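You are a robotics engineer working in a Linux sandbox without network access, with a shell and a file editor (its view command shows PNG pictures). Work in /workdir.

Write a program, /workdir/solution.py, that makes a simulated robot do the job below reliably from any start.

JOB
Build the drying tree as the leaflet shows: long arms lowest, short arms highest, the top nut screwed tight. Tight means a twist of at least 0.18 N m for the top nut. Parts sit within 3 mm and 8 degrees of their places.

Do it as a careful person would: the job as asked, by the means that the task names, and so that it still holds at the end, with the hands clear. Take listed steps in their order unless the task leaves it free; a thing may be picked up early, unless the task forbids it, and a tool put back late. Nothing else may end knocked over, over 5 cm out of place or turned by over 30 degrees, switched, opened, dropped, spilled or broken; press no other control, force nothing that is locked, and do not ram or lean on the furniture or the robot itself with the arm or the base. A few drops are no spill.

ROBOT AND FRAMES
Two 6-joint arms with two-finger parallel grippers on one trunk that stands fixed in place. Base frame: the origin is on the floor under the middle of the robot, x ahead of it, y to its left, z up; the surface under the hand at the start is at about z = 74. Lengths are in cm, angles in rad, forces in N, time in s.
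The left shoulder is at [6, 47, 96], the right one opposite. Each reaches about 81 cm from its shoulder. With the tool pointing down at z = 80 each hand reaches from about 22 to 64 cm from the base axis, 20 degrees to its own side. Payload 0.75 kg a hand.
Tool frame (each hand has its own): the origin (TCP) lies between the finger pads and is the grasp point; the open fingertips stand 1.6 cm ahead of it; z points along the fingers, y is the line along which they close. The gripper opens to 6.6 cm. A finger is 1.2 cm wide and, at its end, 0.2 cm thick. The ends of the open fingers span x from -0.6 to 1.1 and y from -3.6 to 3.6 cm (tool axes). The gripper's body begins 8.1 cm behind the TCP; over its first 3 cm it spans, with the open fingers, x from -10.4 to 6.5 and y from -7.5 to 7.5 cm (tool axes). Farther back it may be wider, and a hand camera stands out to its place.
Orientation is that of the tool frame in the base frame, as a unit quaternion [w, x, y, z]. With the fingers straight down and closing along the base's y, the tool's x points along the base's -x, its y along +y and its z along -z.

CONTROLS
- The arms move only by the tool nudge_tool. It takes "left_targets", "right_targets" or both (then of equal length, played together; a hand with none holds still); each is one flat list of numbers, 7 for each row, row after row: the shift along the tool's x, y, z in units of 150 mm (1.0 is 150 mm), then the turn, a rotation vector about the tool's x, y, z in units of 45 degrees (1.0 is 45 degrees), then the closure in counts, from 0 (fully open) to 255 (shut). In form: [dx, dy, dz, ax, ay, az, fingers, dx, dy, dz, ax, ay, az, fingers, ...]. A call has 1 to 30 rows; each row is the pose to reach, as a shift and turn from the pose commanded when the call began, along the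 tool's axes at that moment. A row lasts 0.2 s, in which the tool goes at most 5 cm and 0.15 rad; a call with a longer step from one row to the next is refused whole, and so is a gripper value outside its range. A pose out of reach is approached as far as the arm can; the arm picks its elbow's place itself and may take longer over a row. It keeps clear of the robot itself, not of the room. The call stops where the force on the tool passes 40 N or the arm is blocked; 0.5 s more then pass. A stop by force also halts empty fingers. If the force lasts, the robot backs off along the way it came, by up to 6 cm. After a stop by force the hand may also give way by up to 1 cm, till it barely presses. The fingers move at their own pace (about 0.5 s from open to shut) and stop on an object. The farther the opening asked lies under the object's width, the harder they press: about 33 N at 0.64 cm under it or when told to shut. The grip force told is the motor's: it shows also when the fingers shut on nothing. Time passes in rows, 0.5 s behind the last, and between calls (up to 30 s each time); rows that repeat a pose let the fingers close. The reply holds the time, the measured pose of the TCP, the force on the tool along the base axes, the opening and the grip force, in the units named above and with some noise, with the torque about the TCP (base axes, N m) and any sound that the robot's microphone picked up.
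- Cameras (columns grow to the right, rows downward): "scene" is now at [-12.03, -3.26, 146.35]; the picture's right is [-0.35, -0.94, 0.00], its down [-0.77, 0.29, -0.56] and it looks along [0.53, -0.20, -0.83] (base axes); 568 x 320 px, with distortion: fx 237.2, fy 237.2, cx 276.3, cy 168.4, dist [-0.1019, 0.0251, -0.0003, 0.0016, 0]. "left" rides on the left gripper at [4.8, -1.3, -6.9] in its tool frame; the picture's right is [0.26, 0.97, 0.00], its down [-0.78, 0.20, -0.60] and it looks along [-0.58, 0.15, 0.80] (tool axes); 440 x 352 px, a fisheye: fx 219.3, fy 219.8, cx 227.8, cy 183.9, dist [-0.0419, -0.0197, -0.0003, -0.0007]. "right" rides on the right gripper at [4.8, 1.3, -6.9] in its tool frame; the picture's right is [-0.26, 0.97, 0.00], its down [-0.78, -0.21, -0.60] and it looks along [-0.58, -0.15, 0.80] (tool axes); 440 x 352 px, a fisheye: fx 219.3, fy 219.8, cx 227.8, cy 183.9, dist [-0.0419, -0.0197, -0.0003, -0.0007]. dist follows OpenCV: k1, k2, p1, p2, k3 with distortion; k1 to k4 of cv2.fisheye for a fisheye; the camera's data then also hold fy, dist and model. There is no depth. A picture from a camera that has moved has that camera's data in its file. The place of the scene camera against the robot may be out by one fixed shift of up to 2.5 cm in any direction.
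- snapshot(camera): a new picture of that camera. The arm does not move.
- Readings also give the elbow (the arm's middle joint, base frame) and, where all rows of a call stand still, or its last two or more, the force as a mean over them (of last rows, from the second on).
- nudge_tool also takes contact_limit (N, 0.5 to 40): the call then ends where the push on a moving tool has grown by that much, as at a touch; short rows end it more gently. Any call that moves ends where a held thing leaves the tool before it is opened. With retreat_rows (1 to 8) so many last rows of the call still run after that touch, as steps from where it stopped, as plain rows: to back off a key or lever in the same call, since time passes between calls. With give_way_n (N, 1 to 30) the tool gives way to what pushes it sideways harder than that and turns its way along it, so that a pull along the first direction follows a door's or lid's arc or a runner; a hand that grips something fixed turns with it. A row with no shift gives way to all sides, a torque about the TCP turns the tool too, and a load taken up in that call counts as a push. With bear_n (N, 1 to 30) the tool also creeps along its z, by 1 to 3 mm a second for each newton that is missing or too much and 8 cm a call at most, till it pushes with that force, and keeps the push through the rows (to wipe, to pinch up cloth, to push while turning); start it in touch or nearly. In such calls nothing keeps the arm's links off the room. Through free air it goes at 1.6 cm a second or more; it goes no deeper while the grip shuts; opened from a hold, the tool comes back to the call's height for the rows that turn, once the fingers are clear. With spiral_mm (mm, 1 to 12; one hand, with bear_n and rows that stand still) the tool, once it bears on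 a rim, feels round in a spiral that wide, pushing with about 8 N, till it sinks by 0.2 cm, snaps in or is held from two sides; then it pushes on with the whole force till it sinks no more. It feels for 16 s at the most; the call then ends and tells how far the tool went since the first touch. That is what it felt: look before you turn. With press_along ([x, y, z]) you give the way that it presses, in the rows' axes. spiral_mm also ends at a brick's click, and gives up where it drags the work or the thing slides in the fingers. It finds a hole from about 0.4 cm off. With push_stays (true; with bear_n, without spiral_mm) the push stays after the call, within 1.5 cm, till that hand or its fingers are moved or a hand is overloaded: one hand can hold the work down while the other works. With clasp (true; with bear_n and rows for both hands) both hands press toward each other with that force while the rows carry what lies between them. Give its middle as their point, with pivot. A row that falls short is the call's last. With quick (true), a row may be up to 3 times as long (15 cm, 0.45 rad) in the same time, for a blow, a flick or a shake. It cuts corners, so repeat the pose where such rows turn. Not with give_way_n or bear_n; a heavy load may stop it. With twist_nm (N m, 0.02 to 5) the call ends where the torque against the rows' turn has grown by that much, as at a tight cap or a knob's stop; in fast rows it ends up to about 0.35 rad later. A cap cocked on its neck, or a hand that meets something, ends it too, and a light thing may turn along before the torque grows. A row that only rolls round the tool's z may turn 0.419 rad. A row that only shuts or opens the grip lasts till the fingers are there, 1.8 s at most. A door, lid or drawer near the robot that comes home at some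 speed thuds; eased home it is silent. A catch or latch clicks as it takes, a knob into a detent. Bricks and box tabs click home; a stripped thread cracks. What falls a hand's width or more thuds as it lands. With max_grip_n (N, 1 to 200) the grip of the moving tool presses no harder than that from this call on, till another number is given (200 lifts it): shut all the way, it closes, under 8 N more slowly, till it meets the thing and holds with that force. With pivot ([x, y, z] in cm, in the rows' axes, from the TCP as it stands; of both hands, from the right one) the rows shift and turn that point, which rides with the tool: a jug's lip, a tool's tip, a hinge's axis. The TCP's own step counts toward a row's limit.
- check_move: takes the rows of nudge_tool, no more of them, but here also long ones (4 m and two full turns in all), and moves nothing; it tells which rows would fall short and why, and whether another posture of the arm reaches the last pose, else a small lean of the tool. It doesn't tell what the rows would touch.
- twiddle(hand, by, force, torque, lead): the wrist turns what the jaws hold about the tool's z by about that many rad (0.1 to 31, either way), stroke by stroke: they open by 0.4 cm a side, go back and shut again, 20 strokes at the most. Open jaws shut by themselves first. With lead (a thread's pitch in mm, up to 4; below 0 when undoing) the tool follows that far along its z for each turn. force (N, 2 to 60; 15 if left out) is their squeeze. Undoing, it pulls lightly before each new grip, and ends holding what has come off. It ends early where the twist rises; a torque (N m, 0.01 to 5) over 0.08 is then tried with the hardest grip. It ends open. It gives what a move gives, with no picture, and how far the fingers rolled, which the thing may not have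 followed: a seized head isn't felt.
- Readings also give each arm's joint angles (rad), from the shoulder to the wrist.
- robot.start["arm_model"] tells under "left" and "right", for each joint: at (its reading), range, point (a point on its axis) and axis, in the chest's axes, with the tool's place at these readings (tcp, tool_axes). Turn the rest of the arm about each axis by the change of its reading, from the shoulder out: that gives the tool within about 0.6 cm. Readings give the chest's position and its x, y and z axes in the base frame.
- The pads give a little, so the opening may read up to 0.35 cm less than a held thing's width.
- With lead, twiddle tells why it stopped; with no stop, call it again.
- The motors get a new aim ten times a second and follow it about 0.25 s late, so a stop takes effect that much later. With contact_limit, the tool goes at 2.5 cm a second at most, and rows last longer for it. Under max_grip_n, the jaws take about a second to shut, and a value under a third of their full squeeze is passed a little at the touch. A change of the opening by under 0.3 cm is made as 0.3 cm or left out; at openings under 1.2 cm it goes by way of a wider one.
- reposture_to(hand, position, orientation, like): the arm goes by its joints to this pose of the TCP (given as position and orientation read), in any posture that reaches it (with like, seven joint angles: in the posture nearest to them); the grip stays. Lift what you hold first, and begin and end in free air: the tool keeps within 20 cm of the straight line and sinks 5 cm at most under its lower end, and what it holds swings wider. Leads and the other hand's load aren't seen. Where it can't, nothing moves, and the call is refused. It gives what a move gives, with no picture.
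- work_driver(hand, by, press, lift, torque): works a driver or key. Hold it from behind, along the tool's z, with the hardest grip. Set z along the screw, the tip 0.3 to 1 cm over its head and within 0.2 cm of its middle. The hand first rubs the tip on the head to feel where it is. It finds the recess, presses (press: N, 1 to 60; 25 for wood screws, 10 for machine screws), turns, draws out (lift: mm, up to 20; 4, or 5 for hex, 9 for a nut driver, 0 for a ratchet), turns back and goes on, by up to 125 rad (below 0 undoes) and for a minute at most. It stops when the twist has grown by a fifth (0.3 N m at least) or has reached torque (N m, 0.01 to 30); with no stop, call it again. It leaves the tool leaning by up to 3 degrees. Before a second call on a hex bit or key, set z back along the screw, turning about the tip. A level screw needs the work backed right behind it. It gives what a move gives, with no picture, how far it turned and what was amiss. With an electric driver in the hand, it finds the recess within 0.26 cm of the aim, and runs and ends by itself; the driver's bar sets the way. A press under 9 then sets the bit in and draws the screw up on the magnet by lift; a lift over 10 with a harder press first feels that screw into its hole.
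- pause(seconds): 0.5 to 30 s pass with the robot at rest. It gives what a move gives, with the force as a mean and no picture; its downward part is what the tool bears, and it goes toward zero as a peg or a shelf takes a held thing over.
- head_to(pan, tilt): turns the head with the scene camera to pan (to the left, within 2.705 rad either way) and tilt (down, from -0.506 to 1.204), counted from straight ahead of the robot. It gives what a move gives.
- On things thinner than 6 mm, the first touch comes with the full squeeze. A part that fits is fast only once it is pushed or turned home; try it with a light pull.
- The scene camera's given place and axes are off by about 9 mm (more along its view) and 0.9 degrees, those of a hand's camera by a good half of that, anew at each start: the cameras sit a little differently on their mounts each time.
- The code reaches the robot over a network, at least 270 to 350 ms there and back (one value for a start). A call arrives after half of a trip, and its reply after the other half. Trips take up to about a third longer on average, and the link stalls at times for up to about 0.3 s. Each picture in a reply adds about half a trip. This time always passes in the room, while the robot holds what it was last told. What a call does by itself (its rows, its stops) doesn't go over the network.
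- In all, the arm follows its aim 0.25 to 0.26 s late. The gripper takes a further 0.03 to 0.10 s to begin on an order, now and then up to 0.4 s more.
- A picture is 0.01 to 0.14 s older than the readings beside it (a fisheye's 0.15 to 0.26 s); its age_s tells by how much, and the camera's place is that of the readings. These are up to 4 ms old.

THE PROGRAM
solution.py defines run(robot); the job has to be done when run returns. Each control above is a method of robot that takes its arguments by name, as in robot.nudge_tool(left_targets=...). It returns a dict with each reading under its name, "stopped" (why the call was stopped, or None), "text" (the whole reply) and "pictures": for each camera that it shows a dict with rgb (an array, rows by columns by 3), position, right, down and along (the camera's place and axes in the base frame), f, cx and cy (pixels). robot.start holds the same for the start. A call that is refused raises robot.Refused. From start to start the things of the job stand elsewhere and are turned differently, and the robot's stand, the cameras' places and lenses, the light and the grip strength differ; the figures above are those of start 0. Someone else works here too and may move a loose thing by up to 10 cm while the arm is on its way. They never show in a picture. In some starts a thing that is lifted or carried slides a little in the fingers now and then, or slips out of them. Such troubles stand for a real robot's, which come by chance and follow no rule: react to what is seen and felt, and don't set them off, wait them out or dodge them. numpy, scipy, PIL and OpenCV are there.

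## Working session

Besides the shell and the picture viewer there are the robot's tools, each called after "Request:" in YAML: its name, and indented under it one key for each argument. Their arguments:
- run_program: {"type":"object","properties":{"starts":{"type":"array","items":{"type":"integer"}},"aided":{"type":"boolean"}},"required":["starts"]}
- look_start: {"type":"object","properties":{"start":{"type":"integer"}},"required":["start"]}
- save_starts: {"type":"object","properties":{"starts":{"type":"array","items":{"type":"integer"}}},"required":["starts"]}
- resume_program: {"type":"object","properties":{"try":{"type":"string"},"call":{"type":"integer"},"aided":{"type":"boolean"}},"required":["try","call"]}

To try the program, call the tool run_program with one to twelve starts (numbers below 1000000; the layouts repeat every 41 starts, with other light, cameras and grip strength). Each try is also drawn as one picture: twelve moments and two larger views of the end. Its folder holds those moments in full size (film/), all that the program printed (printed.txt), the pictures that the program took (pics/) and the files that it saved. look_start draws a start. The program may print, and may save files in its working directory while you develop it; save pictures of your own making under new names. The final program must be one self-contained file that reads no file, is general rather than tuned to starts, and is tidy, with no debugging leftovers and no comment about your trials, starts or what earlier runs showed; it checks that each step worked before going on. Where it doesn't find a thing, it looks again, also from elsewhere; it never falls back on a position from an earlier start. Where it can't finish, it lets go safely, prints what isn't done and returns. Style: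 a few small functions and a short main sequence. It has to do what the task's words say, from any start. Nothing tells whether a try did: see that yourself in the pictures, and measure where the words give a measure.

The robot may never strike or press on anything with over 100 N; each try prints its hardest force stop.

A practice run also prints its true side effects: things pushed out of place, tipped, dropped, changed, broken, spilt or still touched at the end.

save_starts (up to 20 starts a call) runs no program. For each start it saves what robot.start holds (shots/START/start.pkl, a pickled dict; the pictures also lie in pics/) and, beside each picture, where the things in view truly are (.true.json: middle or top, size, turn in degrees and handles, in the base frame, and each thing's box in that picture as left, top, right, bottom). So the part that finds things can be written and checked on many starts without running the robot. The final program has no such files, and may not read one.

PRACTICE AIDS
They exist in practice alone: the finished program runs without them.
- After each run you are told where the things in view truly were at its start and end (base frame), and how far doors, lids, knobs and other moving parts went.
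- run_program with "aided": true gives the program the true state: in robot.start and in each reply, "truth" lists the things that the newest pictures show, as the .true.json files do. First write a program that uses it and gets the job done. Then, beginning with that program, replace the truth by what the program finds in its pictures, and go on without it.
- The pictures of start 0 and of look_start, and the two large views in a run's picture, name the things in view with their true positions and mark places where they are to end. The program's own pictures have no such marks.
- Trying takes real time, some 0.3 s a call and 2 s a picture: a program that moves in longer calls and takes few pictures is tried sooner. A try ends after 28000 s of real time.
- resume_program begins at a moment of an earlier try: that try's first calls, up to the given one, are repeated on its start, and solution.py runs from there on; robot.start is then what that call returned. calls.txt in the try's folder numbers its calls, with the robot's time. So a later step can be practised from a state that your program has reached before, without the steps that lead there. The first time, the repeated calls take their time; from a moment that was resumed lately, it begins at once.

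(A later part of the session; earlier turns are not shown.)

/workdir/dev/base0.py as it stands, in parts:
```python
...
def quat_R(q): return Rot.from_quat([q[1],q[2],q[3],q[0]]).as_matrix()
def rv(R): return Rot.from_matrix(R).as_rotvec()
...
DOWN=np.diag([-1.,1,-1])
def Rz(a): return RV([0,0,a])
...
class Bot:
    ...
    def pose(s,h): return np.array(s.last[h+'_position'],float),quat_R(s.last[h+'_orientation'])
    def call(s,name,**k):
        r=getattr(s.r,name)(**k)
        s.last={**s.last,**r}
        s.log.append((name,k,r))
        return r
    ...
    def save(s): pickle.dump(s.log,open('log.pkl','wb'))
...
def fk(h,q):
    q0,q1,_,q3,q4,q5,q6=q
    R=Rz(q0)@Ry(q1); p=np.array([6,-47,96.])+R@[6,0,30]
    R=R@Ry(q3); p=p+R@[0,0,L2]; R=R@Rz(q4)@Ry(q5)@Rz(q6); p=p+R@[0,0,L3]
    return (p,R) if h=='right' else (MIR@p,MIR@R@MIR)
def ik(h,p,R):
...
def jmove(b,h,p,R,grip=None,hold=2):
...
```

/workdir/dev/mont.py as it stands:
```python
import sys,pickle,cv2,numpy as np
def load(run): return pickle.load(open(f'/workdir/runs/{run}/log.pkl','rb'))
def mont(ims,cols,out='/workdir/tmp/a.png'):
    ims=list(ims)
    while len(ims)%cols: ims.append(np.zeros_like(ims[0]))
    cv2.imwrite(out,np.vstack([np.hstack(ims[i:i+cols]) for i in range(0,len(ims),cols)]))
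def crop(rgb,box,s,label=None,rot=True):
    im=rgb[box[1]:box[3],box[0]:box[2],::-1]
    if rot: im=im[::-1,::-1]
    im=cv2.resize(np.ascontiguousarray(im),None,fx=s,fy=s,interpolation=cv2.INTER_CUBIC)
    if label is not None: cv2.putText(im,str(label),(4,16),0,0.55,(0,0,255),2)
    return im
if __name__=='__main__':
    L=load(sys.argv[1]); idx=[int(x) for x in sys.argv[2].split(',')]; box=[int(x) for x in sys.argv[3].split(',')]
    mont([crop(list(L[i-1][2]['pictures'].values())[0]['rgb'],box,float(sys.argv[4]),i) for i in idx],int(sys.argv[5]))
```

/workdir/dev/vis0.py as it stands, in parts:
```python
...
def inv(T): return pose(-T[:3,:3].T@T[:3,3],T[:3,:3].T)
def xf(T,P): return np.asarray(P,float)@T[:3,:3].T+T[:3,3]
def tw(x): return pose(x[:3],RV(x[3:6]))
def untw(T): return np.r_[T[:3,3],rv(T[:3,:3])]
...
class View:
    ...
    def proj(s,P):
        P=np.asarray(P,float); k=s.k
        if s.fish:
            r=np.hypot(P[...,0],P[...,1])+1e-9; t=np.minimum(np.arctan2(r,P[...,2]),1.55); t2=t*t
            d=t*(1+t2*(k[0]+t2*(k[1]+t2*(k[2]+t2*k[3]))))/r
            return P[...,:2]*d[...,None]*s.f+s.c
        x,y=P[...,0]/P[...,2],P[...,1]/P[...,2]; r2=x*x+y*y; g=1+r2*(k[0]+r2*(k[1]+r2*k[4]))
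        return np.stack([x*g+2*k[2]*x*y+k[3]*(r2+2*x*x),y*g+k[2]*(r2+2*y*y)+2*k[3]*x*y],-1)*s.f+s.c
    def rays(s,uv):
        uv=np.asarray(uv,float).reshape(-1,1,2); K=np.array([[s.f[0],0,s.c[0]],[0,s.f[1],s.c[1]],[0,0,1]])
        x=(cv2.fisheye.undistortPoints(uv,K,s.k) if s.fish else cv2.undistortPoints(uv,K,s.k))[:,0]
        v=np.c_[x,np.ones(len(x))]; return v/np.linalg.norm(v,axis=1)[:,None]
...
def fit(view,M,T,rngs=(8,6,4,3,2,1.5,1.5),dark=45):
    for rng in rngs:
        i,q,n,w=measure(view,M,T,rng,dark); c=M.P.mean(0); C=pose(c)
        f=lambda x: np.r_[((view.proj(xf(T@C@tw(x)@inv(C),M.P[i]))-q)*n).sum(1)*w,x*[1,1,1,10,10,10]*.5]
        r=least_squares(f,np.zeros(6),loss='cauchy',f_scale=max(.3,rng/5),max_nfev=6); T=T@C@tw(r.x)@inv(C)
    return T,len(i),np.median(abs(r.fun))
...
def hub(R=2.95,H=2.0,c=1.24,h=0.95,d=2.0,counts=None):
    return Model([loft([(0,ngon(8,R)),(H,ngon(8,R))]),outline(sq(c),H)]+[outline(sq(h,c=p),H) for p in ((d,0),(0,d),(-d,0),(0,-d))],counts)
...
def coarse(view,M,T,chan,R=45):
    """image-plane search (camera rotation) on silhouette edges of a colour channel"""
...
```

```bash
cd /workdir; cat > dev/c2.py <<'E'
import sys; sys.path.insert(0,'/workdir/dev')
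exec(open('/workdir/dev/base0.py').read())
from vis0 import *; from mont import load,mont
np.set_printoptions(suppress=True,linewidth=160)
M=hub(c=1.24,h=.93,d=2.06)
for run in ('007_start3','007_start44'):
    L=load(run); data=[]
    H=[t for t in L[0][2]['truth'] if t['name']=='hub']
    for i in range(40,len(L)):
        if L[i][0]!='snapshot': continue
        h=L[i][1]['camera']; v=View(L[i][2]['pictures'][h]); r=L[i-1][2]
        Ws=[pose(np.array(t['centre'])-[0,0,1],Rz(np.radians(t['yaw']))) for t in H]
        W=min(Ws,key=lambda W: np.linalg.norm(v.proj((inv(v.T)@W)[:3,3])-v.c))
        f=v.img; T=coarse(v,M,inv(v.T)@W,f[...,1]-(f[...,0]+f[...,2])/2); T,n,e=fit(v,M,T,dark=0)
        data.append((i,h,np.array(r[h+'_joint angles']),pose(r[h+'_position'],quat_R(r[h+'_orientation'])),v.T,W,T,e,L[i-1][1].get('cmd')))
    pickle.dump(data,open(f'tmp/{run}.pkl','wb'))
E
python3 dev/c2.py; cat > dev/c3.py <<'E'
import sys; sys.path.insert(0,'/workdir/dev')
exec(open('/workdir/dev/base0.py').read())
from vis0 import *; from mont import load,mont
np.set_printoptions(suppress=True,linewidth=160,precision=2)
for run in ('007_start3','007_start44'):
  D=pickle.load(open(f'tmp/{run}.pkl','rb'))
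  for hand in ('right','left'):
    d=[x for x in D if x[1]==hand and x[0]<119 and x[7]<.3]
    def f(x):
        out=[]
        for i,h,q,Tt,Tc,W,T,e,c in d:
            dq=np.insert(x[:6],2,0); p,R=fk(h,q); p2,R2=fk(h,q+dq); C=pose(p2,R2)@inv(pose(p,R))@Tc@tw(x[6:12])
            E=inv(W)@C@T; out.append(np.r_[W[:3,:3]@E[:3,3],W[:3,:3]@rv(E[:3,:3])*20])
        return np.r_[np.ravel(out),x[:6]*2,x[6:9]*.3,x[9:12]*15]
    r=least_squares(f,np.zeros(12),loss='soft_l1',f_scale=.3); res=r.fun[:-12].reshape(-1,6)*[1,1,1,2.86,2.86,2.86]; r0=f(np.zeros(12))[:-12].reshape(-1,6)*[1,1,1,2.86,2.86,2.86]
    print(run,hand,len(d),'dq deg',np.degrees(r.x[:6]),'cam',r.x[6:9],np.degrees(r.x[9:]))
    print('  before rms',np.sqrt((r0**2).mean(0)),'after',np.sqrt((res**2).mean(0)),'max',abs(res).max(0))
L=load('007_start3'); D={x[0]:x for x in pickle.load(open('tmp/007_start3.pkl','rb'))}
r0=L[117][2]; c0=None; d0=D[118]
for i in range(119,len(L)):
    if L[i][0]=='nudge_tool':
        c=L[i][1]['cmd']['right'][0]; c0=c-[.1,0,0] if c0 is None else c0
        s=f"cmd {c-c0} read {np.array(L[i][2]['right_position'])-r0['right_position']} F {np.array(L[i][2]['right_mean force'])}"
        if i+1 in D:
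            x=D[i+1]; g=lambda x:(x[5]@inv(x[6])@inv(x[4])@x[3])[:3,3]; s+=f" vis {g(x)-g(d0)}"
        print(s)
E
python3 dev/c3.py; python3 - <<'E'
import sys; sys.path.insert(0,'/workdir/dev')
from mont import *
L=load('007_start3')
mont([crop(list(L[i-1][2]['pictures'].values())[0]['rgb'],(0,0,440,352),1.25,i,rot=False) for i in (18,22,28,4,34,37)],3)
E
```

```text
007_start3 right 22 dq deg [ 0.27 -0.95  1.54  0.81 -3.08  1.87] cam [-0.17 -0.    0.1 ] [-0.33 -0.3  -0.15]
  before rms [0.84 0.81 0.49 1.83 1.88 2.23] after [0.21 0.36 0.14 0.25 0.39 0.48] max [0.58 0.54 0.22 0.59 1.07 0.91]
007_start3 left 14 dq deg [ 1.72 -0.03  0.6  -3.72 -2.36 -3.34] cam [ 0.27 -0.01 -0.16] [-0.33  0.45  0.36]
  before rms [0.36 1.14 0.8  0.81 4.97 5.93] after [0.04 0.1  0.1  0.23 0.2  0.22] max [0.08 0.14 0.17 0.61 0.48 0.44]
007_start44 right 22 dq deg [ 0.27 -1.07  1.65  0.79 -3.19  1.76] cam [-0.49  0.39 -0.49] [-0.13  0.04  0.09]
  before rms [0.94 0.84 0.92 2.08 1.77 2.17] after [0.23 0.35 0.16 0.3  0.43 0.6 ] max [0.68 0.52 0.29 0.99 1.27 1.23]
007_start44 left 14 dq deg [ 1.74  0.02  0.51 -3.86 -2.27 -3.73] cam [-0.47 -0.54 -0.26] [0.27 0.28 0.37]
  before rms [0.98 1.63 0.62 1.08 4.9  6.5 ] after [0.04 0.1  0.1  0.19 0.22 0.32] max [0.09 0.13 0.14 0.51 0.5  0.57]
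cmd [0.1 0.  0. ] read [ 0.   -0.01 -0.03] F [0.47 0.04 1.61]
cmd [0.2 0.  0. ] read [ 0.   -0.01 -0.03] F [ 0.03 -0.16  1.55]
cmd [0.3 0.  0. ] read [ 0.   -0.01 -0.04] F [-0.35 -0.27  1.28]
cmd [0.5 0.  0. ] read [ 0.02 -0.12 -0.18] F [-1.85 -2.87  1.37] vis [ 0.01 -0.14 -0.16]
cmd [0.4 0.  0. ] read [ 0.02 -0.12 -0.18] F [-1.77 -3.1   1.62]
cmd [0.3 0.  0. ] read [ 0.03 -0.11 -0.18] F [-0.47  0.1   1.24]
cmd [0.2 0.  0. ] read [ 0.03 -0.11 -0.18] F [0.21 0.64 1.4 ]
cmd [0. 0. 0.] read [ 0.03 -0.1  -0.18] F [1.12 1.46 1.24] vis [ 0.04 -0.11 -0.17]
cmd [-0.2  0.   0. ] read [-0.2  -0.17 -0.3 ] F [1.59 2.18 0.93] vis [-0.21 -0.19 -0.31]
cmd [-0.4  0.   0. ] read [-0.39 -0.14 -0.34] F [1.5  1.84 0.36] vis [-0.4  -0.13 -0.33]
cmd [0. 0. 0.] read [-0.39 -0.13 -0.34] F [-0.66  0.04  0.22] vis [-0.39 -0.14 -0.33]
cmd [0.  0.1 0. ] read [-0.4  -0.16 -0.34] F [-1.75 -2.88  0.39]
cmd [0.  0.2 0. ] read [-0.41 -0.18 -0.34] F [-2.04 -4.41  0.54]
cmd [0.  0.3 0. ] read [-0.35 -0.05 -0.28] F [-2.37 -4.91  0.99]
cmd [0.  0.5 0. ] read [-0.28  0.07 -0.23] F [-2.06 -5.15  0.57] vis [-0.27  0.06 -0.22]
cmd [0.  0.4 0. ] read [-0.28  0.07 -0.23] F [-1.65 -3.76  1.38]
cmd [0.  0.3 0. ] read [-0.27  0.09 -0.23] F [-0.43 -1.25  0.96]
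cmd [0.  0.2 0. ] read [-0.27  0.15 -0.21] F [0.51 2.04 0.9 ]
cmd [0. 0. 0.] read [-0.34 -0.03 -0.36] F [ 1.03  3.43 -0.08] vis [-0.34 -0.04 -0.35]
cmd [ 0.  -0.2  0. ] read [-0.38 -0.23 -0.54] F [ 1.46  4.45 -1.1 ] vis [-0.39 -0.24 -0.53]
cmd [ 0.  -0.4  0. ] read [-0.4  -0.55 -0.75] F [ 2.05  4.71 -2.29] vis [-0.43 -0.58 -0.77]
cmd [0. 0. 0.] read [-0.44 -0.63 -0.75] F [-0.86 -1.95 -1.95] vis [-0.45 -0.67 -0.73]
cmd [0.  0.  0.1] read [-0.44 -0.63 -0.75] F [-1.25 -1.84 -2.  ]
cmd [0.  0.  0.2] read [-0.37 -0.55 -0.67] F [-0.83 -1.78 -2.35]
cmd [0.  0.  0.3] read [-0.39 -0.58 -0.65] F [-0.73 -1.77 -2.04]
cmd [0.  0.  0.5] read [-0.46 -0.68 -0.65] F [-0.27 -0.72 -2.98] vis [-0.49 -0.72 -0.68]
cmd [0.  0.  0.4] read [-0.46 -0.68 -0.65] F [ 0.18  0.05 -2.69]
cmd [0.  0.  0.3] read [-0.44 -0.64 -0.65] F [-0.18 -0.76 -2.  ]
cmd [0.  0.  0.2] read [-0.4  -0.58 -0.61] F [-0.11 -0.39 -1.64]
cmd [0. 0. 0.] read [-0.38 -0.49 -0.61] F [-0.26 -1.69 -1.  ] vis [-0.4  -0.5  -0.61]
cmd [ 0.   0.  -0.2] read [-0.32 -0.42 -0.63] F [-0.77 -2.26  0.51] vis [-0.33 -0.47 -0.65]
cmd [ 0.   0.  -0.4] read [-0.29 -0.31 -0.63] F [-1.54 -2.51  1.19] vis [-0.31 -0.3  -0.63]
cmd [0. 0. 0.] read [-0.32 -0.44 -0.63] F [-0.68 -1.71 -0.7 ] vis [-0.34 -0.45 -0.61]
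```

View /workdir/tmp/a.png

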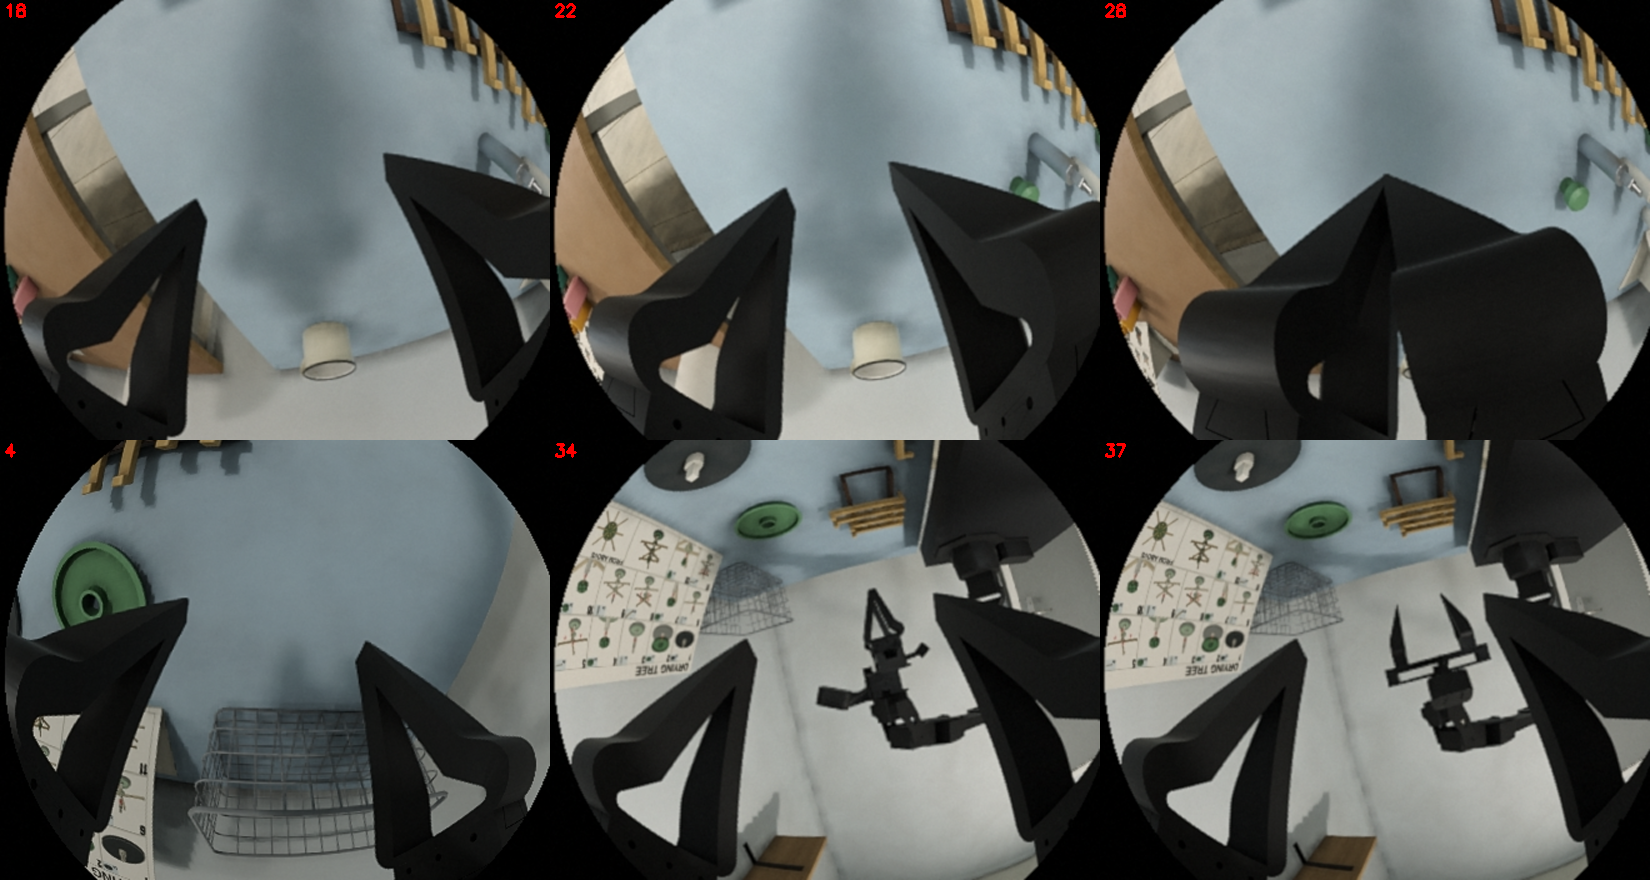

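```bash
cd /workdir
cat > dev/c4.py <<'E'
import sys; sys.path.insert(0,'/workdir/dev')
exec(open('/workdir/dev/base0.py').read())
from vis0 import *; from mont import load,mont
np.set_printoptions(suppress=True,linewidth=160,precision=1)
L=load('007_start3'); J=[0,1,3,4,5,6]
q0=None
for i in range(119,len(L)):
    if L[i][0]=='nudge_tool':
        qc=ik('right',*L[i][1]['cmd']['right'])[0][J]; qm=np.array(L[i][2]['right_joint angles'])[J]; q0=qm if q0 is None else q0
        print('cmd',(qc-q0)*1000,' meas',(qm-q0)*1000)
print()
prev={}
for i in range(38,116):
    if L[i][0]=='nudge_tool' and 'cmd' in L[i][1]:
        h='right' if 'right_targets' in L[i][1] else 'left'
        qc=ik(h,*L[i][1]['cmd'][h])[0][J]; qm=np.array(L[i][2][h+'_joint angles'])[J]
        if h in prev and i<80: print(h,'dir',np.sign(qc-prev[h]).astype(int),'meas-cmd',(qm-qc)*1000,'q',qm)
        prev[h]=qc
dq={'right':np.radians([.27,-.95,0,1.54,.81,-3.08,1.87]),'left':np.radians([1.72,-.03,0,.6,-3.72,-2.36,-3.34])}
ims=[]
for i,ax in ((34,0),(37,1)):
    v=View(L[i-1][2]['pictures']['right']); r=L[i-2][2]; T={}
    q=np.array(r['right_joint angles']); C=pose(*fk('right',q+dq['right']))@inv(pose(*fk('right',q)))@v.T@tw([-.17,0,.1,-.006,-.005,-.003])
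    G=inv(C)@pose(*fk('left',np.array(r['left_joint angles'])+dq['left']))
    a,z=np.meshgrid(np.arange(-14,14,.04),np.arange(-26,4,.04)); P=np.zeros(a.shape+(3,)); P[...,ax]=a; P[...,2]=z
    m=v.proj(xf(G,P)).astype(np.float32); im=cv2.remap(v.rgb[...,::-1],m[...,0],m[...,1],cv2.INTER_CUBIC)
    im=(255*(im/255.)**.6).astype(np.uint8)
    for k in range(-14,14,2): x=int((k+14)/.04); cv2.line(im,(x,0),(x,999),(0,0,255) if k==0 else (255,150,0)); cv2.putText(im,str(k),(x+2,12),0,.4,(0,0,200))
    for k in range(-26,4,2): y=int((k+26)/.04); cv2.line(im,(0,y),(999,y),(0,0,255) if k==0 else (255,150,0)); cv2.putText(im,str(k),(2,y-2),0,.4,(0,0,200))
    ims.append(im); print(inv(G)[:3,3])
mont(ims,2)
E
python3 dev/c4.py
```

```text
cmd [ 1.1  3.4  9.3  9.   0.8 -3.9]  meas [0. 0. 0. 0. 0. 0.]
cmd [-1.1  4.5  7.3  9.   1.7 -6.1]  meas [0. 0. 0. 0. 0. 0.]
cmd [-3.3  5.6  5.3  9.   2.6 -8.3]  meas [0. 0. 0. 0. 0. 0.]
cmd [ -7.6   7.9   1.3   9.    4.4 -12.6]  meas [-2.  4.  0.  0.  3.  0.]
cmd [ -5.4   6.7   3.3   9.    3.5 -10.4]  meas [-2.  4.  0.  0.  3.  0.]
cmd [-3.3  5.6  5.3  9.   2.6 -8.3]  meas [-2.  4.  0.  0.  2.  0.]
cmd [-1.1  4.5  7.3  9.   1.7 -6.1]  meas [-2.  4.  0.  0.  2.  0.]
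cmd [ 3.2  2.4 11.3  9.  -0.  -1.8]  meas [-2.  4.  0.  0.  2.  0.]
cmd [ 7.6  0.2 15.2  9.  -1.8  2.6]  meas [ 3.  4.  5.  0. -2.  3.]
cmd [12.  -1.9 19.   9.  -3.5  7. ]  meas [ 7.  4.  7.  0. -2.  9.]
cmd [ 3.2  2.4 11.3  9.  -0.  -1.8]  meas [ 7.  4.  7.  0. -2.  9.]
cmd [ 4.3  4.6  7.2  9.   1.8 -0.7]  meas [7. 4. 7. 0. 0. 9.]
cmd [5.3 6.9 3.1 9.  3.6 0.3]  meas [7. 4. 7. 0. 2. 9.]
cmd [ 6.3  9.1 -1.   9.   5.5  1.3]  meas [7. 5. 0. 0. 5. 9.]
cmd [ 8.4 13.7 -9.2  9.   9.1  3.4]  meas [ 7.  7. -6.  0.  9.  9.]
cmd [ 7.4 11.4 -5.1  9.   7.3  2.4]  meas [ 7.  7. -7.  0.  9.  9.]
cmd [ 6.3  9.1 -1.   9.   5.5  1.3]  meas [ 7.  7. -6.  0.  9.  9.]
cmd [5.3 6.9 3.1 9.  3.6 0.3]  meas [ 7.  7. -6.  0.  5.  9.]
cmd [ 3.2  2.4 11.3  9.  -0.  -1.8]  meas [7. 7. 0. 0. 2. 9.]
cmd [ 1.1 -2.1 19.4  9.  -3.7 -3.9]  meas [7. 7. 7. 0. 0. 9.]
cmd [-1.  -6.6 27.5  9.  -7.3 -6. ]  meas [ 3.  7. 17.  0. -5.  7.]
cmd [ 3.2  2.4 11.3  9.  -0.  -1.8]  meas [ 3.  7. 17.  0.  0.  7.]
cmd [ 3.2  0.3 10.7  9.   2.6 -1.8]  meas [ 3.  7. 17.  0.  0.  7.]
cmd [ 3.2 -1.8 10.2  9.   5.3 -1.8]  meas [ 3.  7. 12.  0.  5.  7.]
cmd [ 3.2 -3.9  9.6  9.   7.9 -1.8]  meas [ 3.  7. 12.  0.  7.  7.]
cmd [ 3.2 -8.1  8.4  9.  13.3 -1.8]  meas [ 3.  7. 12.  0. 12.  7.]
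cmd [ 3.2 -6.   9.   9.  10.6 -1.8]  meas [ 3.  7. 12.  0. 12.  7.]
cmd [ 3.2 -3.9  9.6  9.   7.9 -1.8]  meas [ 3.  7. 12.  0. 10.  7.]
cmd [ 3.2 -1.8 10.2  9.   5.3 -1.8]  meas [ 3.  7. 10.  0.  7.  7.]
cmd [ 3.2  2.4 11.3  9.  -0.  -1.8]  meas [ 3.  7. 10.  0.  2.  7.]
cmd [ 3.2  6.6 12.3  9.  -5.3 -1.8]  meas [ 3.  7. 10.  0. -4.  7.]
cmd [  3.2  10.8  13.4   9.  -10.6  -1.8]  meas [ 3.  7. 10.  0. -7.  7.]
cmd [ 3.2  2.4 11.3  9.  -0.  -1.8]  meas [ 3.  7. 10.  0. -2.  7.]

right dir [-1  1 -1 -1  1  1] meas-cmd [  0.8  -3.7   2.   11.2   1.5 -11.4] q [ 0.5  0.6  1.4  0.1  1.3 -1.3]
right dir [-1 -1  1  1 -1 -1] meas-cmd [ 3.  15.9 -7.3 10.9  3.9  1. ] q [ 0.4  0.3  1.9  0.5  0.8 -1.9]
right dir [ 1  1 -1 -1  1  1] meas-cmd [ -3.1  -1.8  -1.7   3.2   1.5 -11.1] q [0.7 0.7 1.  0.2 1.8 0.4]
right dir [ 1 -1  1 -1 -1  1] meas-cmd [ -3.3  24.3 -14.9   5.4   4.6 -10.2] q [ 0.8  0.6  1.3 -0.   1.1  2.4]
right dir [ 1  1 -1 -1  1  1] meas-cmd [ -3.5  -3.7   6.    8.8  -2.5 -10.6] q [ 0.8  0.8  0.9 -0.1  1.4  2.7]
right dir [ 1  1 -1 -1  1 -1] meas-cmd [ -2.3   5.5 -17.2   2.4   6.4  -3. ] q [ 1.1  1.1  0.5 -0.4  1.7  2. ]
right dir [-1 -1  1 -1 -1 -1] meas-cmd [ 5.7 14.9 -8.1 -2.2  1.   8.1] q [ 1.1  0.3  1.9 -0.4  1.   0.7]
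right dir [ 1 -1 -1  1  1 -1] meas-cmd [ 2.7 13.3 13.7 -7.3 -9.1 11.3] q [ 1.1  0.2  1.7 -0.4  1.3  0.5]
right dir [-1  1 -1  1 -1  1] meas-cmd [  0.7  -3.2   5.4  11.1   2.2 -11.6] q [ 0.4  0.7  1.2 -0.1  1.2  0.6]
right dir [-1 -1  1  1 -1 -1] meas-cmd [ 3.9 24.9 -9.8 20.   4.9 -2.6] q [ 0.   0.5  1.7  0.2  0.6 -1.7]
right dir [-1 -1 -1  1  1 -1] meas-cmd [ 4.2 22.2  0.2 23.6 -0.5 -6.4] q [-0.   0.5  1.7  0.3  0.6 -1.9]
right dir [-1  1 -1  1  1 -1] meas-cmd [  5.1  -0.2  13.3  27.5  -2.4 -12.8] q [-0.1  0.6  1.5  0.5  0.8 -2.1]
right dir [ 1  1 -1 -1  1  1] meas-cmd [-2.7  3.5  5.3 18.3  0.1 -7.2] q [ 0.   0.8  0.9  0.1  1.4 -1.4]
right dir [ 1 -1  1 -1 -1  1] meas-cmd [ -5.1  23.6  -7.9  21.7   0.3 -14.8] q [ 0.3  0.5  1.5 -0.1  1.  -0. ]
right dir [-1  1 -1  1  1 -1] meas-cmd [ 0.6  2.8  4.  14.7 -1.4 -1.6] q [ 0.2  0.8  0.9  0.   1.6 -0.1]
right dir [ 1 -1 -1  1  1  1] meas-cmd [ 0.6 25.1  2.6 13.7  3.8 -8.7] q [ 0.2  0.8  0.7  0.   1.8 -0.1]
right dir [ 1 -1  1  1 -1 -1] meas-cmd [ -4.3  21.  -15.6  -1.2   3.6   4.2] q [ 0.8  0.5  1.7  0.3  1.2 -1.1]
right dir [ 1 -1 -1 -1  1  1] meas-cmd [-1.9 15.2  1.8 -3.6 -0.  -5.8] q [ 1.1  0.5  1.6 -0.   1.3 -0.1]
right dir [-1  1  1  1 -1 -1] meas-cmd [ 3.9  9.8 -5.1 -5.3 -0.5  7.2] q [ 1.   0.5  1.6  0.   1.2 -0.4]
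right dir [ 1  1 -1  1 -1  1] meas-cmd [-3.9 -5.5  3.8 -5.  -0.2 -8.7] q [1.1 0.5 1.6 0.1 1.1 1.5]
right dir [-1 -1  1  1 -1 -1] meas-cmd [  4.4  14.3 -13.9  -6.8   4.9   8.4] q [0.9 0.3 2.  0.5 0.8 0.1]
right dir [ 1  1 -1 -1  1  1] meas-cmd [-5.6 -3.8  1.6 -0.5 -0.8 -7.8] q [1.  0.6 1.5 0.2 1.1 2.2]
[ -2.7 -40.   -8.7]
[-40.1   2.2  -8.1]
```

View /workdir/tmp/a.png

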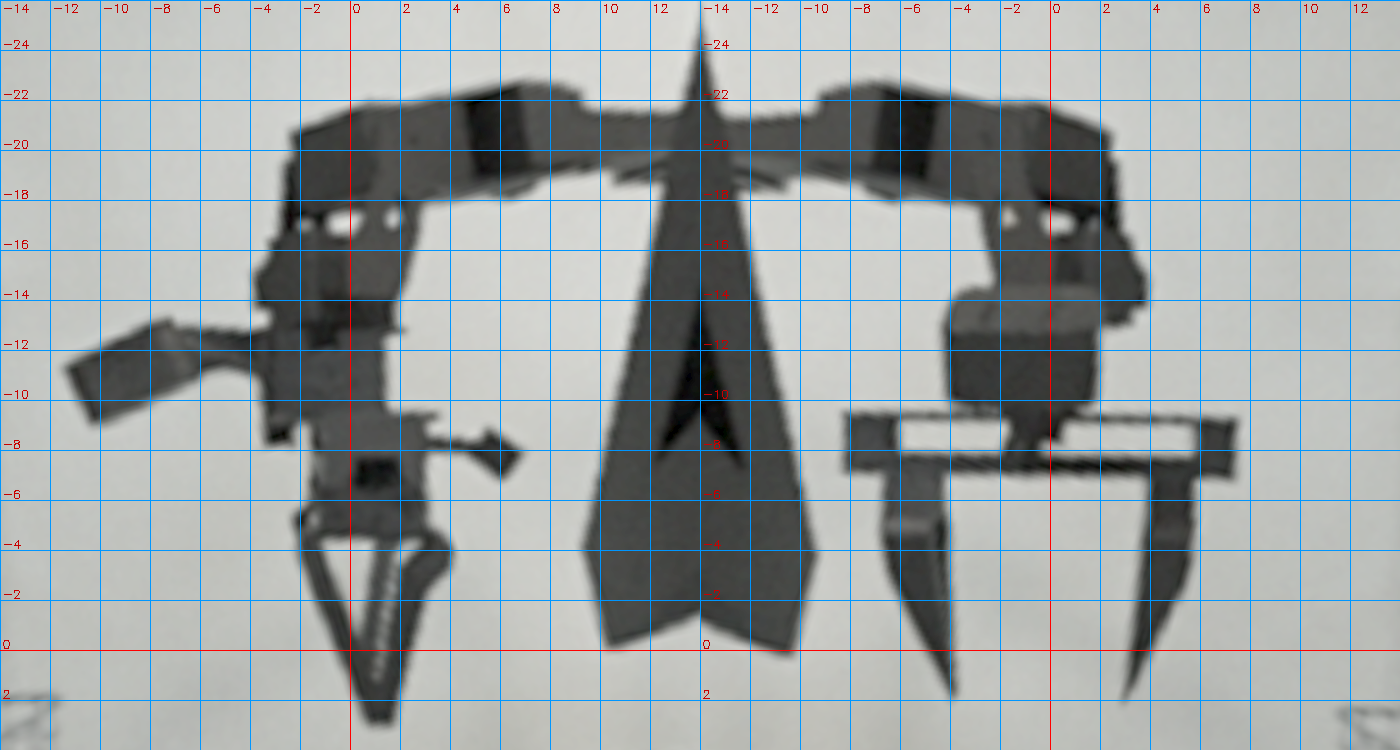

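```bash
cd /workdir
cat > dev/c5.py <<'E'
import sys; sys.path.insert(0,'/workdir/dev')
from vis0 import *; from mont import load,mont
np.set_printoptions(suppress=True,linewidth=160,precision=3)
def mount(h):
    s=1 if h=='right' else -1
    L=load('007_start3'); i=17 if h=='right' else 3
    r=L[i-1][2]; v=View(L[i][2]['pictures'][h]); return inv(pose(r[h+'_position'],quat_R(r[h+'_orientation'])))@v.T
if __name__=='__main__':
  print(mount('right'),mount('left'))
  L=load('007_start3'); ims=[]
  for i,box in ((18,(60,100,220,300)),(18,(280,100,440,300)),(22,(90,100,250,300)),(22,(250,100,410,300))):
    im=L[i-1][2]['pictures']['right']['rgb'][box[1]:box[3],box[0]:box[2],::-1]
    im=cv2.resize((255*(im/255.)**.55).astype(np.uint8),None,fx=3,fy=3,interpolation=cv2.INTER_CUBIC)
    for u in range((box[0]//20+1)*20,box[2],20):
        x=int((u-box[0]+.5)*3); cv2.line(im,(x,0),(x,6),(0,0,255)); cv2.putText(im,str(u),(x-12,18),0,.4,(0,0,255))
    for v in range((box[1]//20+1)*20,box[3],20):
        y=int((v-box[1]+.5)*3); cv2.line(im,(0,y),(6,y),(0,0,255)); cv2.putText(im,str(v),(8,y+4),0,.4,(0,0,255))
    ims.append(im)
  mont(ims,4)
E
python3 dev/c5.py
```

```text
[[-0.256 -0.776 -0.576  4.786]
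 [ 0.967 -0.206 -0.152  1.287]
 [-0.001 -0.596  0.803 -6.777]
 [ 0.     0.     0.     1.   ]] [[ 0.255 -0.776 -0.577  4.83 ]
 [ 0.967  0.205  0.152 -1.236]
 [-0.    -0.596  0.803 -7.04 ]
 [ 0.     0.     0.     1.   ]]
```

View /workdir/tmp/a.png

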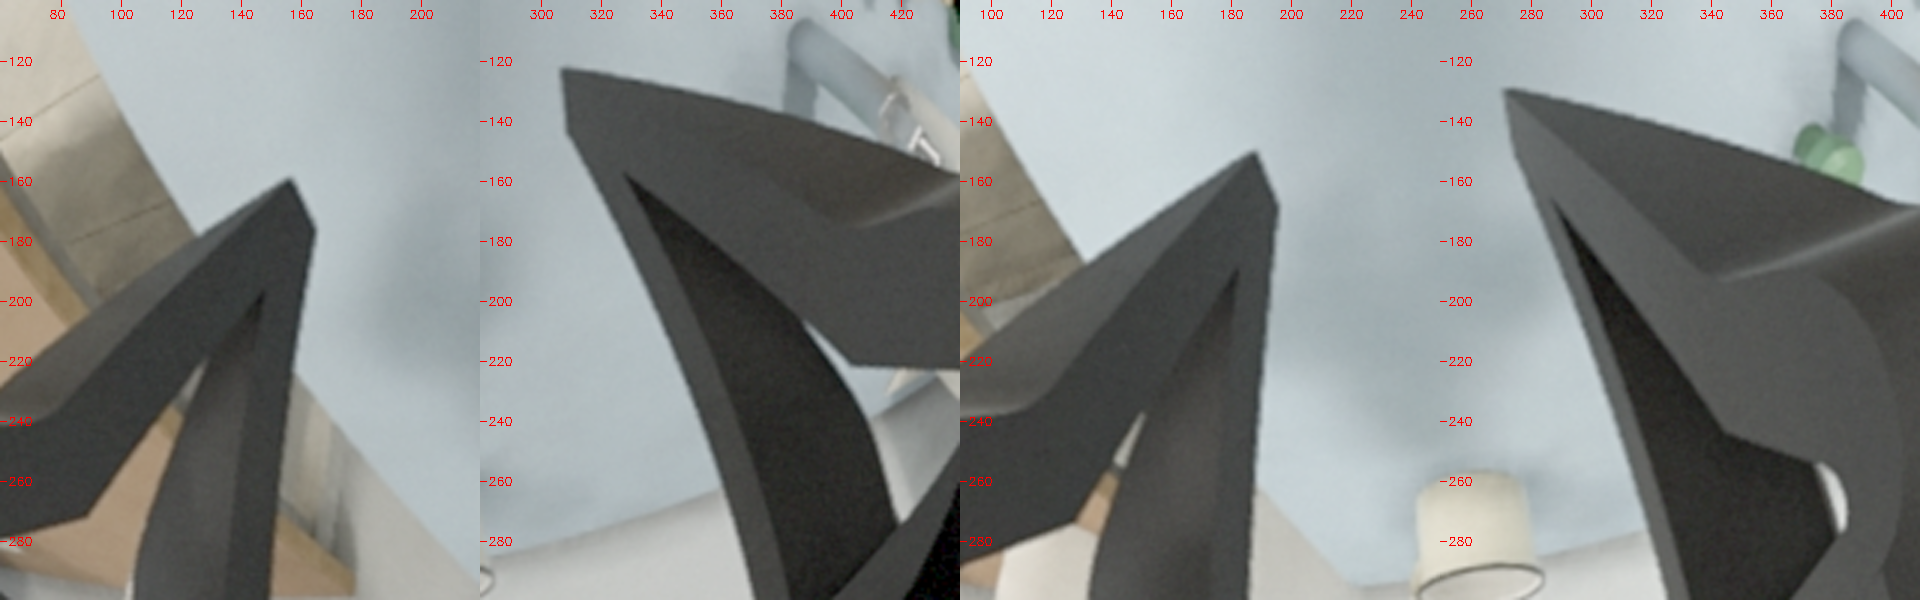

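```bash
cd /workdir; cat > dev/c6.py <<'E'
import sys; sys.path.insert(0,'/workdir/dev')
from vis0 import *; from mont import load,mont
np.set_printoptions(suppress=True,linewidth=160,precision=4)
S=[pickle.load(open(f'shots/{s}/start.pkl','rb')) for s in range(44)]
MT={}
for h in ('left','right'):
    Ms=[inv(pose(d[h+'_position'],quat_R(d[h+'_orientation'])))@View(d['pictures'][h]).T for d in S]
    MT[h]=tw(np.mean([untw(m) for m in Ms],0)); print(h,untw(MT[h]),np.std([untw(m) for m in Ms],0)); 
    print('   lens',np.std([[d['pictures'][h][k] for k in('f','fy','cx','cy')] for d in S],0))
print('scene lens',np.std([[d['pictures']['scene'][k] for k in('f','fy','cx','cy')] for d in S],0))
def pts(par,w):
    D,A,B,C=par.reshape(4,3); out=[];t=[]
    for s in (1,-1):
        for a,b,n in ((A,D,14),(A,B,5),(B,C,20)):
            f=(np.arange(n)+1)/(n+1); out.append(((a+(b-a)*f[:,None])+[0,w/2,0])*[1,s,1]); t.append(np.tile((b-a)*[1,s,1],(n,1)))
    return np.vstack(out),np.vstack(t)
def meas(v,h,x,par,w,rng):
    P,t=pts(par,w); G=inv(MT[h]@tw(x)); uv=v.proj(xf(G,P)); d=v.proj(xf(G,P+.01*t))-uv; d/=np.linalg.norm(d,axis=1)[:,None]; n=np.c_[-d[:,1],d[:,0]]
    sg=np.tile(np.r_[np.ones(14),-np.ones(25)],2)*np.r_[np.ones(39),-np.ones(39)]; n=n*-sg[:,None]
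    o=np.arange(-rng-1,rng+1.01,.5); m=(uv[:,None]+o[None,:,None]*n[:,None]).astype(np.float32)
    lin=(v.img.max(2)/255)**2.2
    prof=cv2.remap(lin,m[...,0],m[...,1],cv2.INTER_LINEAR); g=(prof[:,2:]-prof[:,:-2])
    sc=g/(prof[:,:-2]+.1); k=np.clip(sc.argmax(1),2,g.shape[1]-3); r=np.arange(len(k))
    for _ in range(2): k=np.clip(k+np.sign(g[r,k+1]-g[r,k-1]).astype(int)*(np.maximum(g[r,k+1],g[r,k-1])>g[r,k]),1,g.shape[1]-2)
    a,b,c=g[r,k-1],g[r,k],g[r,k+1]; off=o[1:-1][k]+.25*(a-c)/np.minimum(a-2*b+c,-1e-6)
    return uv+off[:,None]*n,n,(b>.03)*1.
def res(v,h,x,par,w,m): return ((v.proj(xf(inv(MT[h]@tw(x)),pts(par,w)[0]))-m[0])*m[1]).sum(1)*m[2]
def one(v,h,par,w,x=None):
    if x is None:
        best=None; dark=cv2.GaussianBlur((v.img.max(2)<55).astype(np.float32),(0,0),1.5); P,t=pts(par,w)
        G=inv(MT[h]); uv=v.proj(xf(G,P)); d=v.proj(xf(G,P+.01*t))-uv; d/=np.linalg.norm(d,axis=1)[:,None]; n=np.c_[-d[:,1],d[:,0]]
        n=n*-(np.tile(np.r_[np.ones(14),-np.ones(25)],2)*np.r_[np.ones(39),-np.ones(39)])[:,None]
        X=np.stack(np.meshgrid(*[np.arange(-1.2,1.21,.12)]*3),-1).reshape(-1,3); U=v.proj(xf(G,P)[None]-X[:,None])
        g=lambda U: dark[np.clip(U[...,1],0,351).astype(int),np.clip(U[...,0],0,439).astype(int)]
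        x=np.r_[X[(g(U-3*n)-g(U+3*n)).sum(1).argmax()],0,0,0]
    for rng in (6,4,2.5,2):
        m=meas(v,h,x,par,w,rng); r=least_squares(lambda x:np.r_[res(v,h,x,par,w,m),x[3:]*30],x,loss='cauchy',f_scale=rng/5); x=r.x
    return x,m,np.median(abs(r.fun))
par=np.array([[2.2,1.9,-2],[.6,0,1.6],[-.4,0,1.6],[-2.2,.4,-4]],float).ravel()
# init from clicked points
L=load('007_start3'); V=lambda i:View(L[i-1][2]['pictures']['right']); x0=np.array([-.17,0,.1,0,0,0])
cl={(18,-1):[(100,195),(156.5,159),(164.5,176),(150,280)],(18,1):[(400,143),(306.5,122),(308.5,144),(368,280)],(22,-1):[(130,185),(188,150),(196,169),(186,280)],(22,1):[(370,155),(271,129),(274,150),(317,280)]}
def f(p):
    Q=p.reshape(4,3); o=[]
    for (i,s),c in cl.items():
        v=V(i); w=6.6 if i==18 else 3.5; P=xf(inv(MT['right']@tw(x0)),(Q+[0,w/2,0])*[1,s,1]); ray=v.rays(c)
        o+=list((v.proj(P[1:3])-c[1:3]).ravel())
        for a,b in ((1,0),(2,3)): n=np.cross(P[a],P[b]); o.append(220*ray[b]@n/np.linalg.norm(n))
    return np.r_[o,(Q[0,2]+1.5)*20,(Q[3,2]+3.5)*20]
r=least_squares(f,par); par=r.x; print(par.reshape(4,3),abs(r.fun).max())
obs=[]
for run in ('007_start3','007_start44'):
    L=load(run)
    for h,i0 in (('left',4),('right',18)): obs.append((h,[(View(L[i0-1+2*k][2]['pictures'][h]),w) for k,w in enumerate((6.6,5.047,3.494,1.94))]))
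xs=[one(vs[0][0],h,par,6.6)[0] for h,vs in obs]
for rng in (4,3,2,2):
    ms=[[meas(v,h,x,par,w,rng) for v,w in vs] for (h,vs),x in zip(obs,xs)]
    def f(z): return np.r_[np.concatenate([res(v,h,z[12+6*j:18+6*j],z[:12],w,m) for j,(h,vs) in enumerate(obs) for (v,w),m in zip(vs,ms[j])]),(z[12:].reshape(-1,6)*[1,1,1,40,40,40]).ravel(),(z[2]+1.5)*20,(z[11]+3.5)*20]
    r=least_squares(f,np.r_[par,np.ravel(xs)],loss='cauchy',f_scale=.5); par=r.x[:12]; xs=r.x[12:].reshape(-1,6)
print(par.reshape(4,3),np.median(abs(r.fun)),np.percentile(abs(r.fun),90)); print(xs)
for h in ('left','right'):
    o=[one(View(d['pictures'][h]),h,par,6.6) for d in S]; X=np.array([untw(MT[h]@tw(a[0])@inv(MT[h])@pose(MT[h][:3,3]))-np.r_[MT[h][:3,3],0,0,0] for a in o])
    print(h,'mean',X.mean(0),'sd',X.std(0),'max',abs(X).max(0),'err',np.percentile([a[2] for a in o],[50,100]))
E
python3 dev/c6.py
```

```text
left [ 4.8206 -1.2445 -6.9959 -0.5439 -0.4188  1.2636] [0.068  0.0267 0.0935 0.0011 0.0013 0.0011]
   lens [0. 0. 0. 0.]
right [ 4.7854  1.3079 -6.7831 -0.4486 -0.5824  1.7595] [0.0368 0.0171 0.0428 0.0012 0.0015 0.0012]
   lens [0. 0. 0. 0.]
scene lens [24.2954 24.2967  0.      0.    ]
[[ 1.6106  1.7234 -1.5   ]
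 [ 0.6126  0.3629  2.5268]
 [-0.4567  0.2996  2.4115]
 [-2.1361  0.7178 -3.5   ]] 5.118399983563396
[[ 1.5171  1.6382 -1.5003]
 [ 0.91    0.0005  1.8953]
 [-0.0907 -0.0483  1.7317]
 [-2.0333  0.5018 -3.5008]] 0.17850368113429482 0.4707958113706716
[[ 0.2221 -0.1513  0.1409 -0.0028  0.0158 -0.0025]
 [-0.1713 -0.0268  0.5276 -0.0035 -0.0136  0.0029]
 [-0.5032 -0.6779  0.0805  0.0078  0.0098  0.0036]
 [-0.518   0.3349 -0.0776 -0.0021 -0.0056  0.0058]]
left mean [-0.0457  0.09    0.1656 -0.004   0.0027 -0.0019] sd [0.3985 0.3063 0.5325 0.0052 0.004  0.0062] max [0.8452 0.7354 1.2219 0.0138 0.017  0.0134] err [0.0967 0.1533]
right mean [-0.0107 -0.035   0.1405  0.0013  0.0029  0.0007] sd [0.4665 0.3419 0.4994 0.005  0.0056 0.0061] max [1.1493 0.7716 1.1078 0.0127 0.0154 0.0158] err [0.0792 0.1623]
```

```bash
cd /workdir
cat > dev/e4.py <<'E'
J=[0,1,3,4,5,6]
BAND=np.array([5,11,0,8,9,2,8])*1e-3
def play(b,h,qs,**k):
    a,A=b.cmd[h]; rows=[]
    for q in qs:
        p,Q=fk(h,q); rows+=list(A.T@(p-a)/15)+list(rv(A.T@Q)/(np.pi/4))+[b.grip[h]]
    r=b.call('nudge_tool',**{h+'_targets':[float(x) for x in rows]},**k); b.cmd[h]=fk(h,qs[-1])
    return r
def qm(b,h): return ik(h,*b.pose(h))[0]
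def dith(q,amp,n,rep): return [q+BAND*amp*(1-0.6*i/n)*(-1)**i for i in range(n) for _ in range(rep)]+[q]*2
def run(robot):
    np.set_printoptions(suppress=True,precision=1,linewidth=170)
    b=Bot(robot); rs=np.random.RandomState(0)
    jmove(b,'left',[35,50,100],DOWN)
    for h,p in (('right',[30,-12,97]),('right',[30,-50,92]),('left',[30,6,95])):
        if h=='left': jmove(b,'right',[35,-50,100],DOWN)
        jmove(b,h,p,DOWN); q=ik(h,*b.cmd[h])[0]; print(h,p)
        e=[]
        for s in (1,-1,1,-1):
            play(b,h,[q-s*.04*(BAND>0)]*3+[q-s*.04*(BAND>0)*(1-i/5) for i in range(1,6)]+[q]*2); e.append((qm(b,h)-q)[J]*1000)
        print(' band',(e[1]-e[0])/2,(e[3]-e[2])/2,'mid',np.mean(e,0))
        for amp,n,rep in ((1.5,10,1),(2.5,14,1),(1.5,8,2),(2,12,2)):
            P=[];E=[]
            for t in range(5):
                play(b,h,[q+BAND*3*rs.choice([-1,1],7)]*3); play(b,h,dith(q,amp,n,rep)); P.append(b.pose(h)[0]*10); E.append((qm(b,h)-q)[J]*1000)
            print(' dither',amp,n,rep,'sd mm',np.std(P,0),'joint mean',np.mean(E,0),'sd',np.std(E,0))
        for mode in ('plain','ff','d1','d1.5','d2'):
            play(b,h,dith(q,2,12,2)); p0=b.pose(h)[0]; out=[]; qa=q
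            for k in range(1,4):
                qb=ik(h,np.array(p)-[0,0,.5*k],DOWN)[0]; qs=[qa+(qb-qa)*i/6 for i in range(1,7)]
                if mode=='ff': qs=[x+BAND*np.tanh((qb-qa)*2000) for x in qs]
                if mode[0]=='d': qs=[x+BAND*float(mode[1:])*(-1)**i for i,x in enumerate(qs)]+[qb+BAND*float(mode[1:])*.8,qb-BAND*float(mode[1:])*.6,qb]
                play(b,h,qs); out.append((b.pose(h)[0]-p0)*10); qa=qb
            print(' descend',mode,*out)
    b.save()
E
cat dev/base0.py dev/e4.py > solution.py
```

```text
(no output)
```

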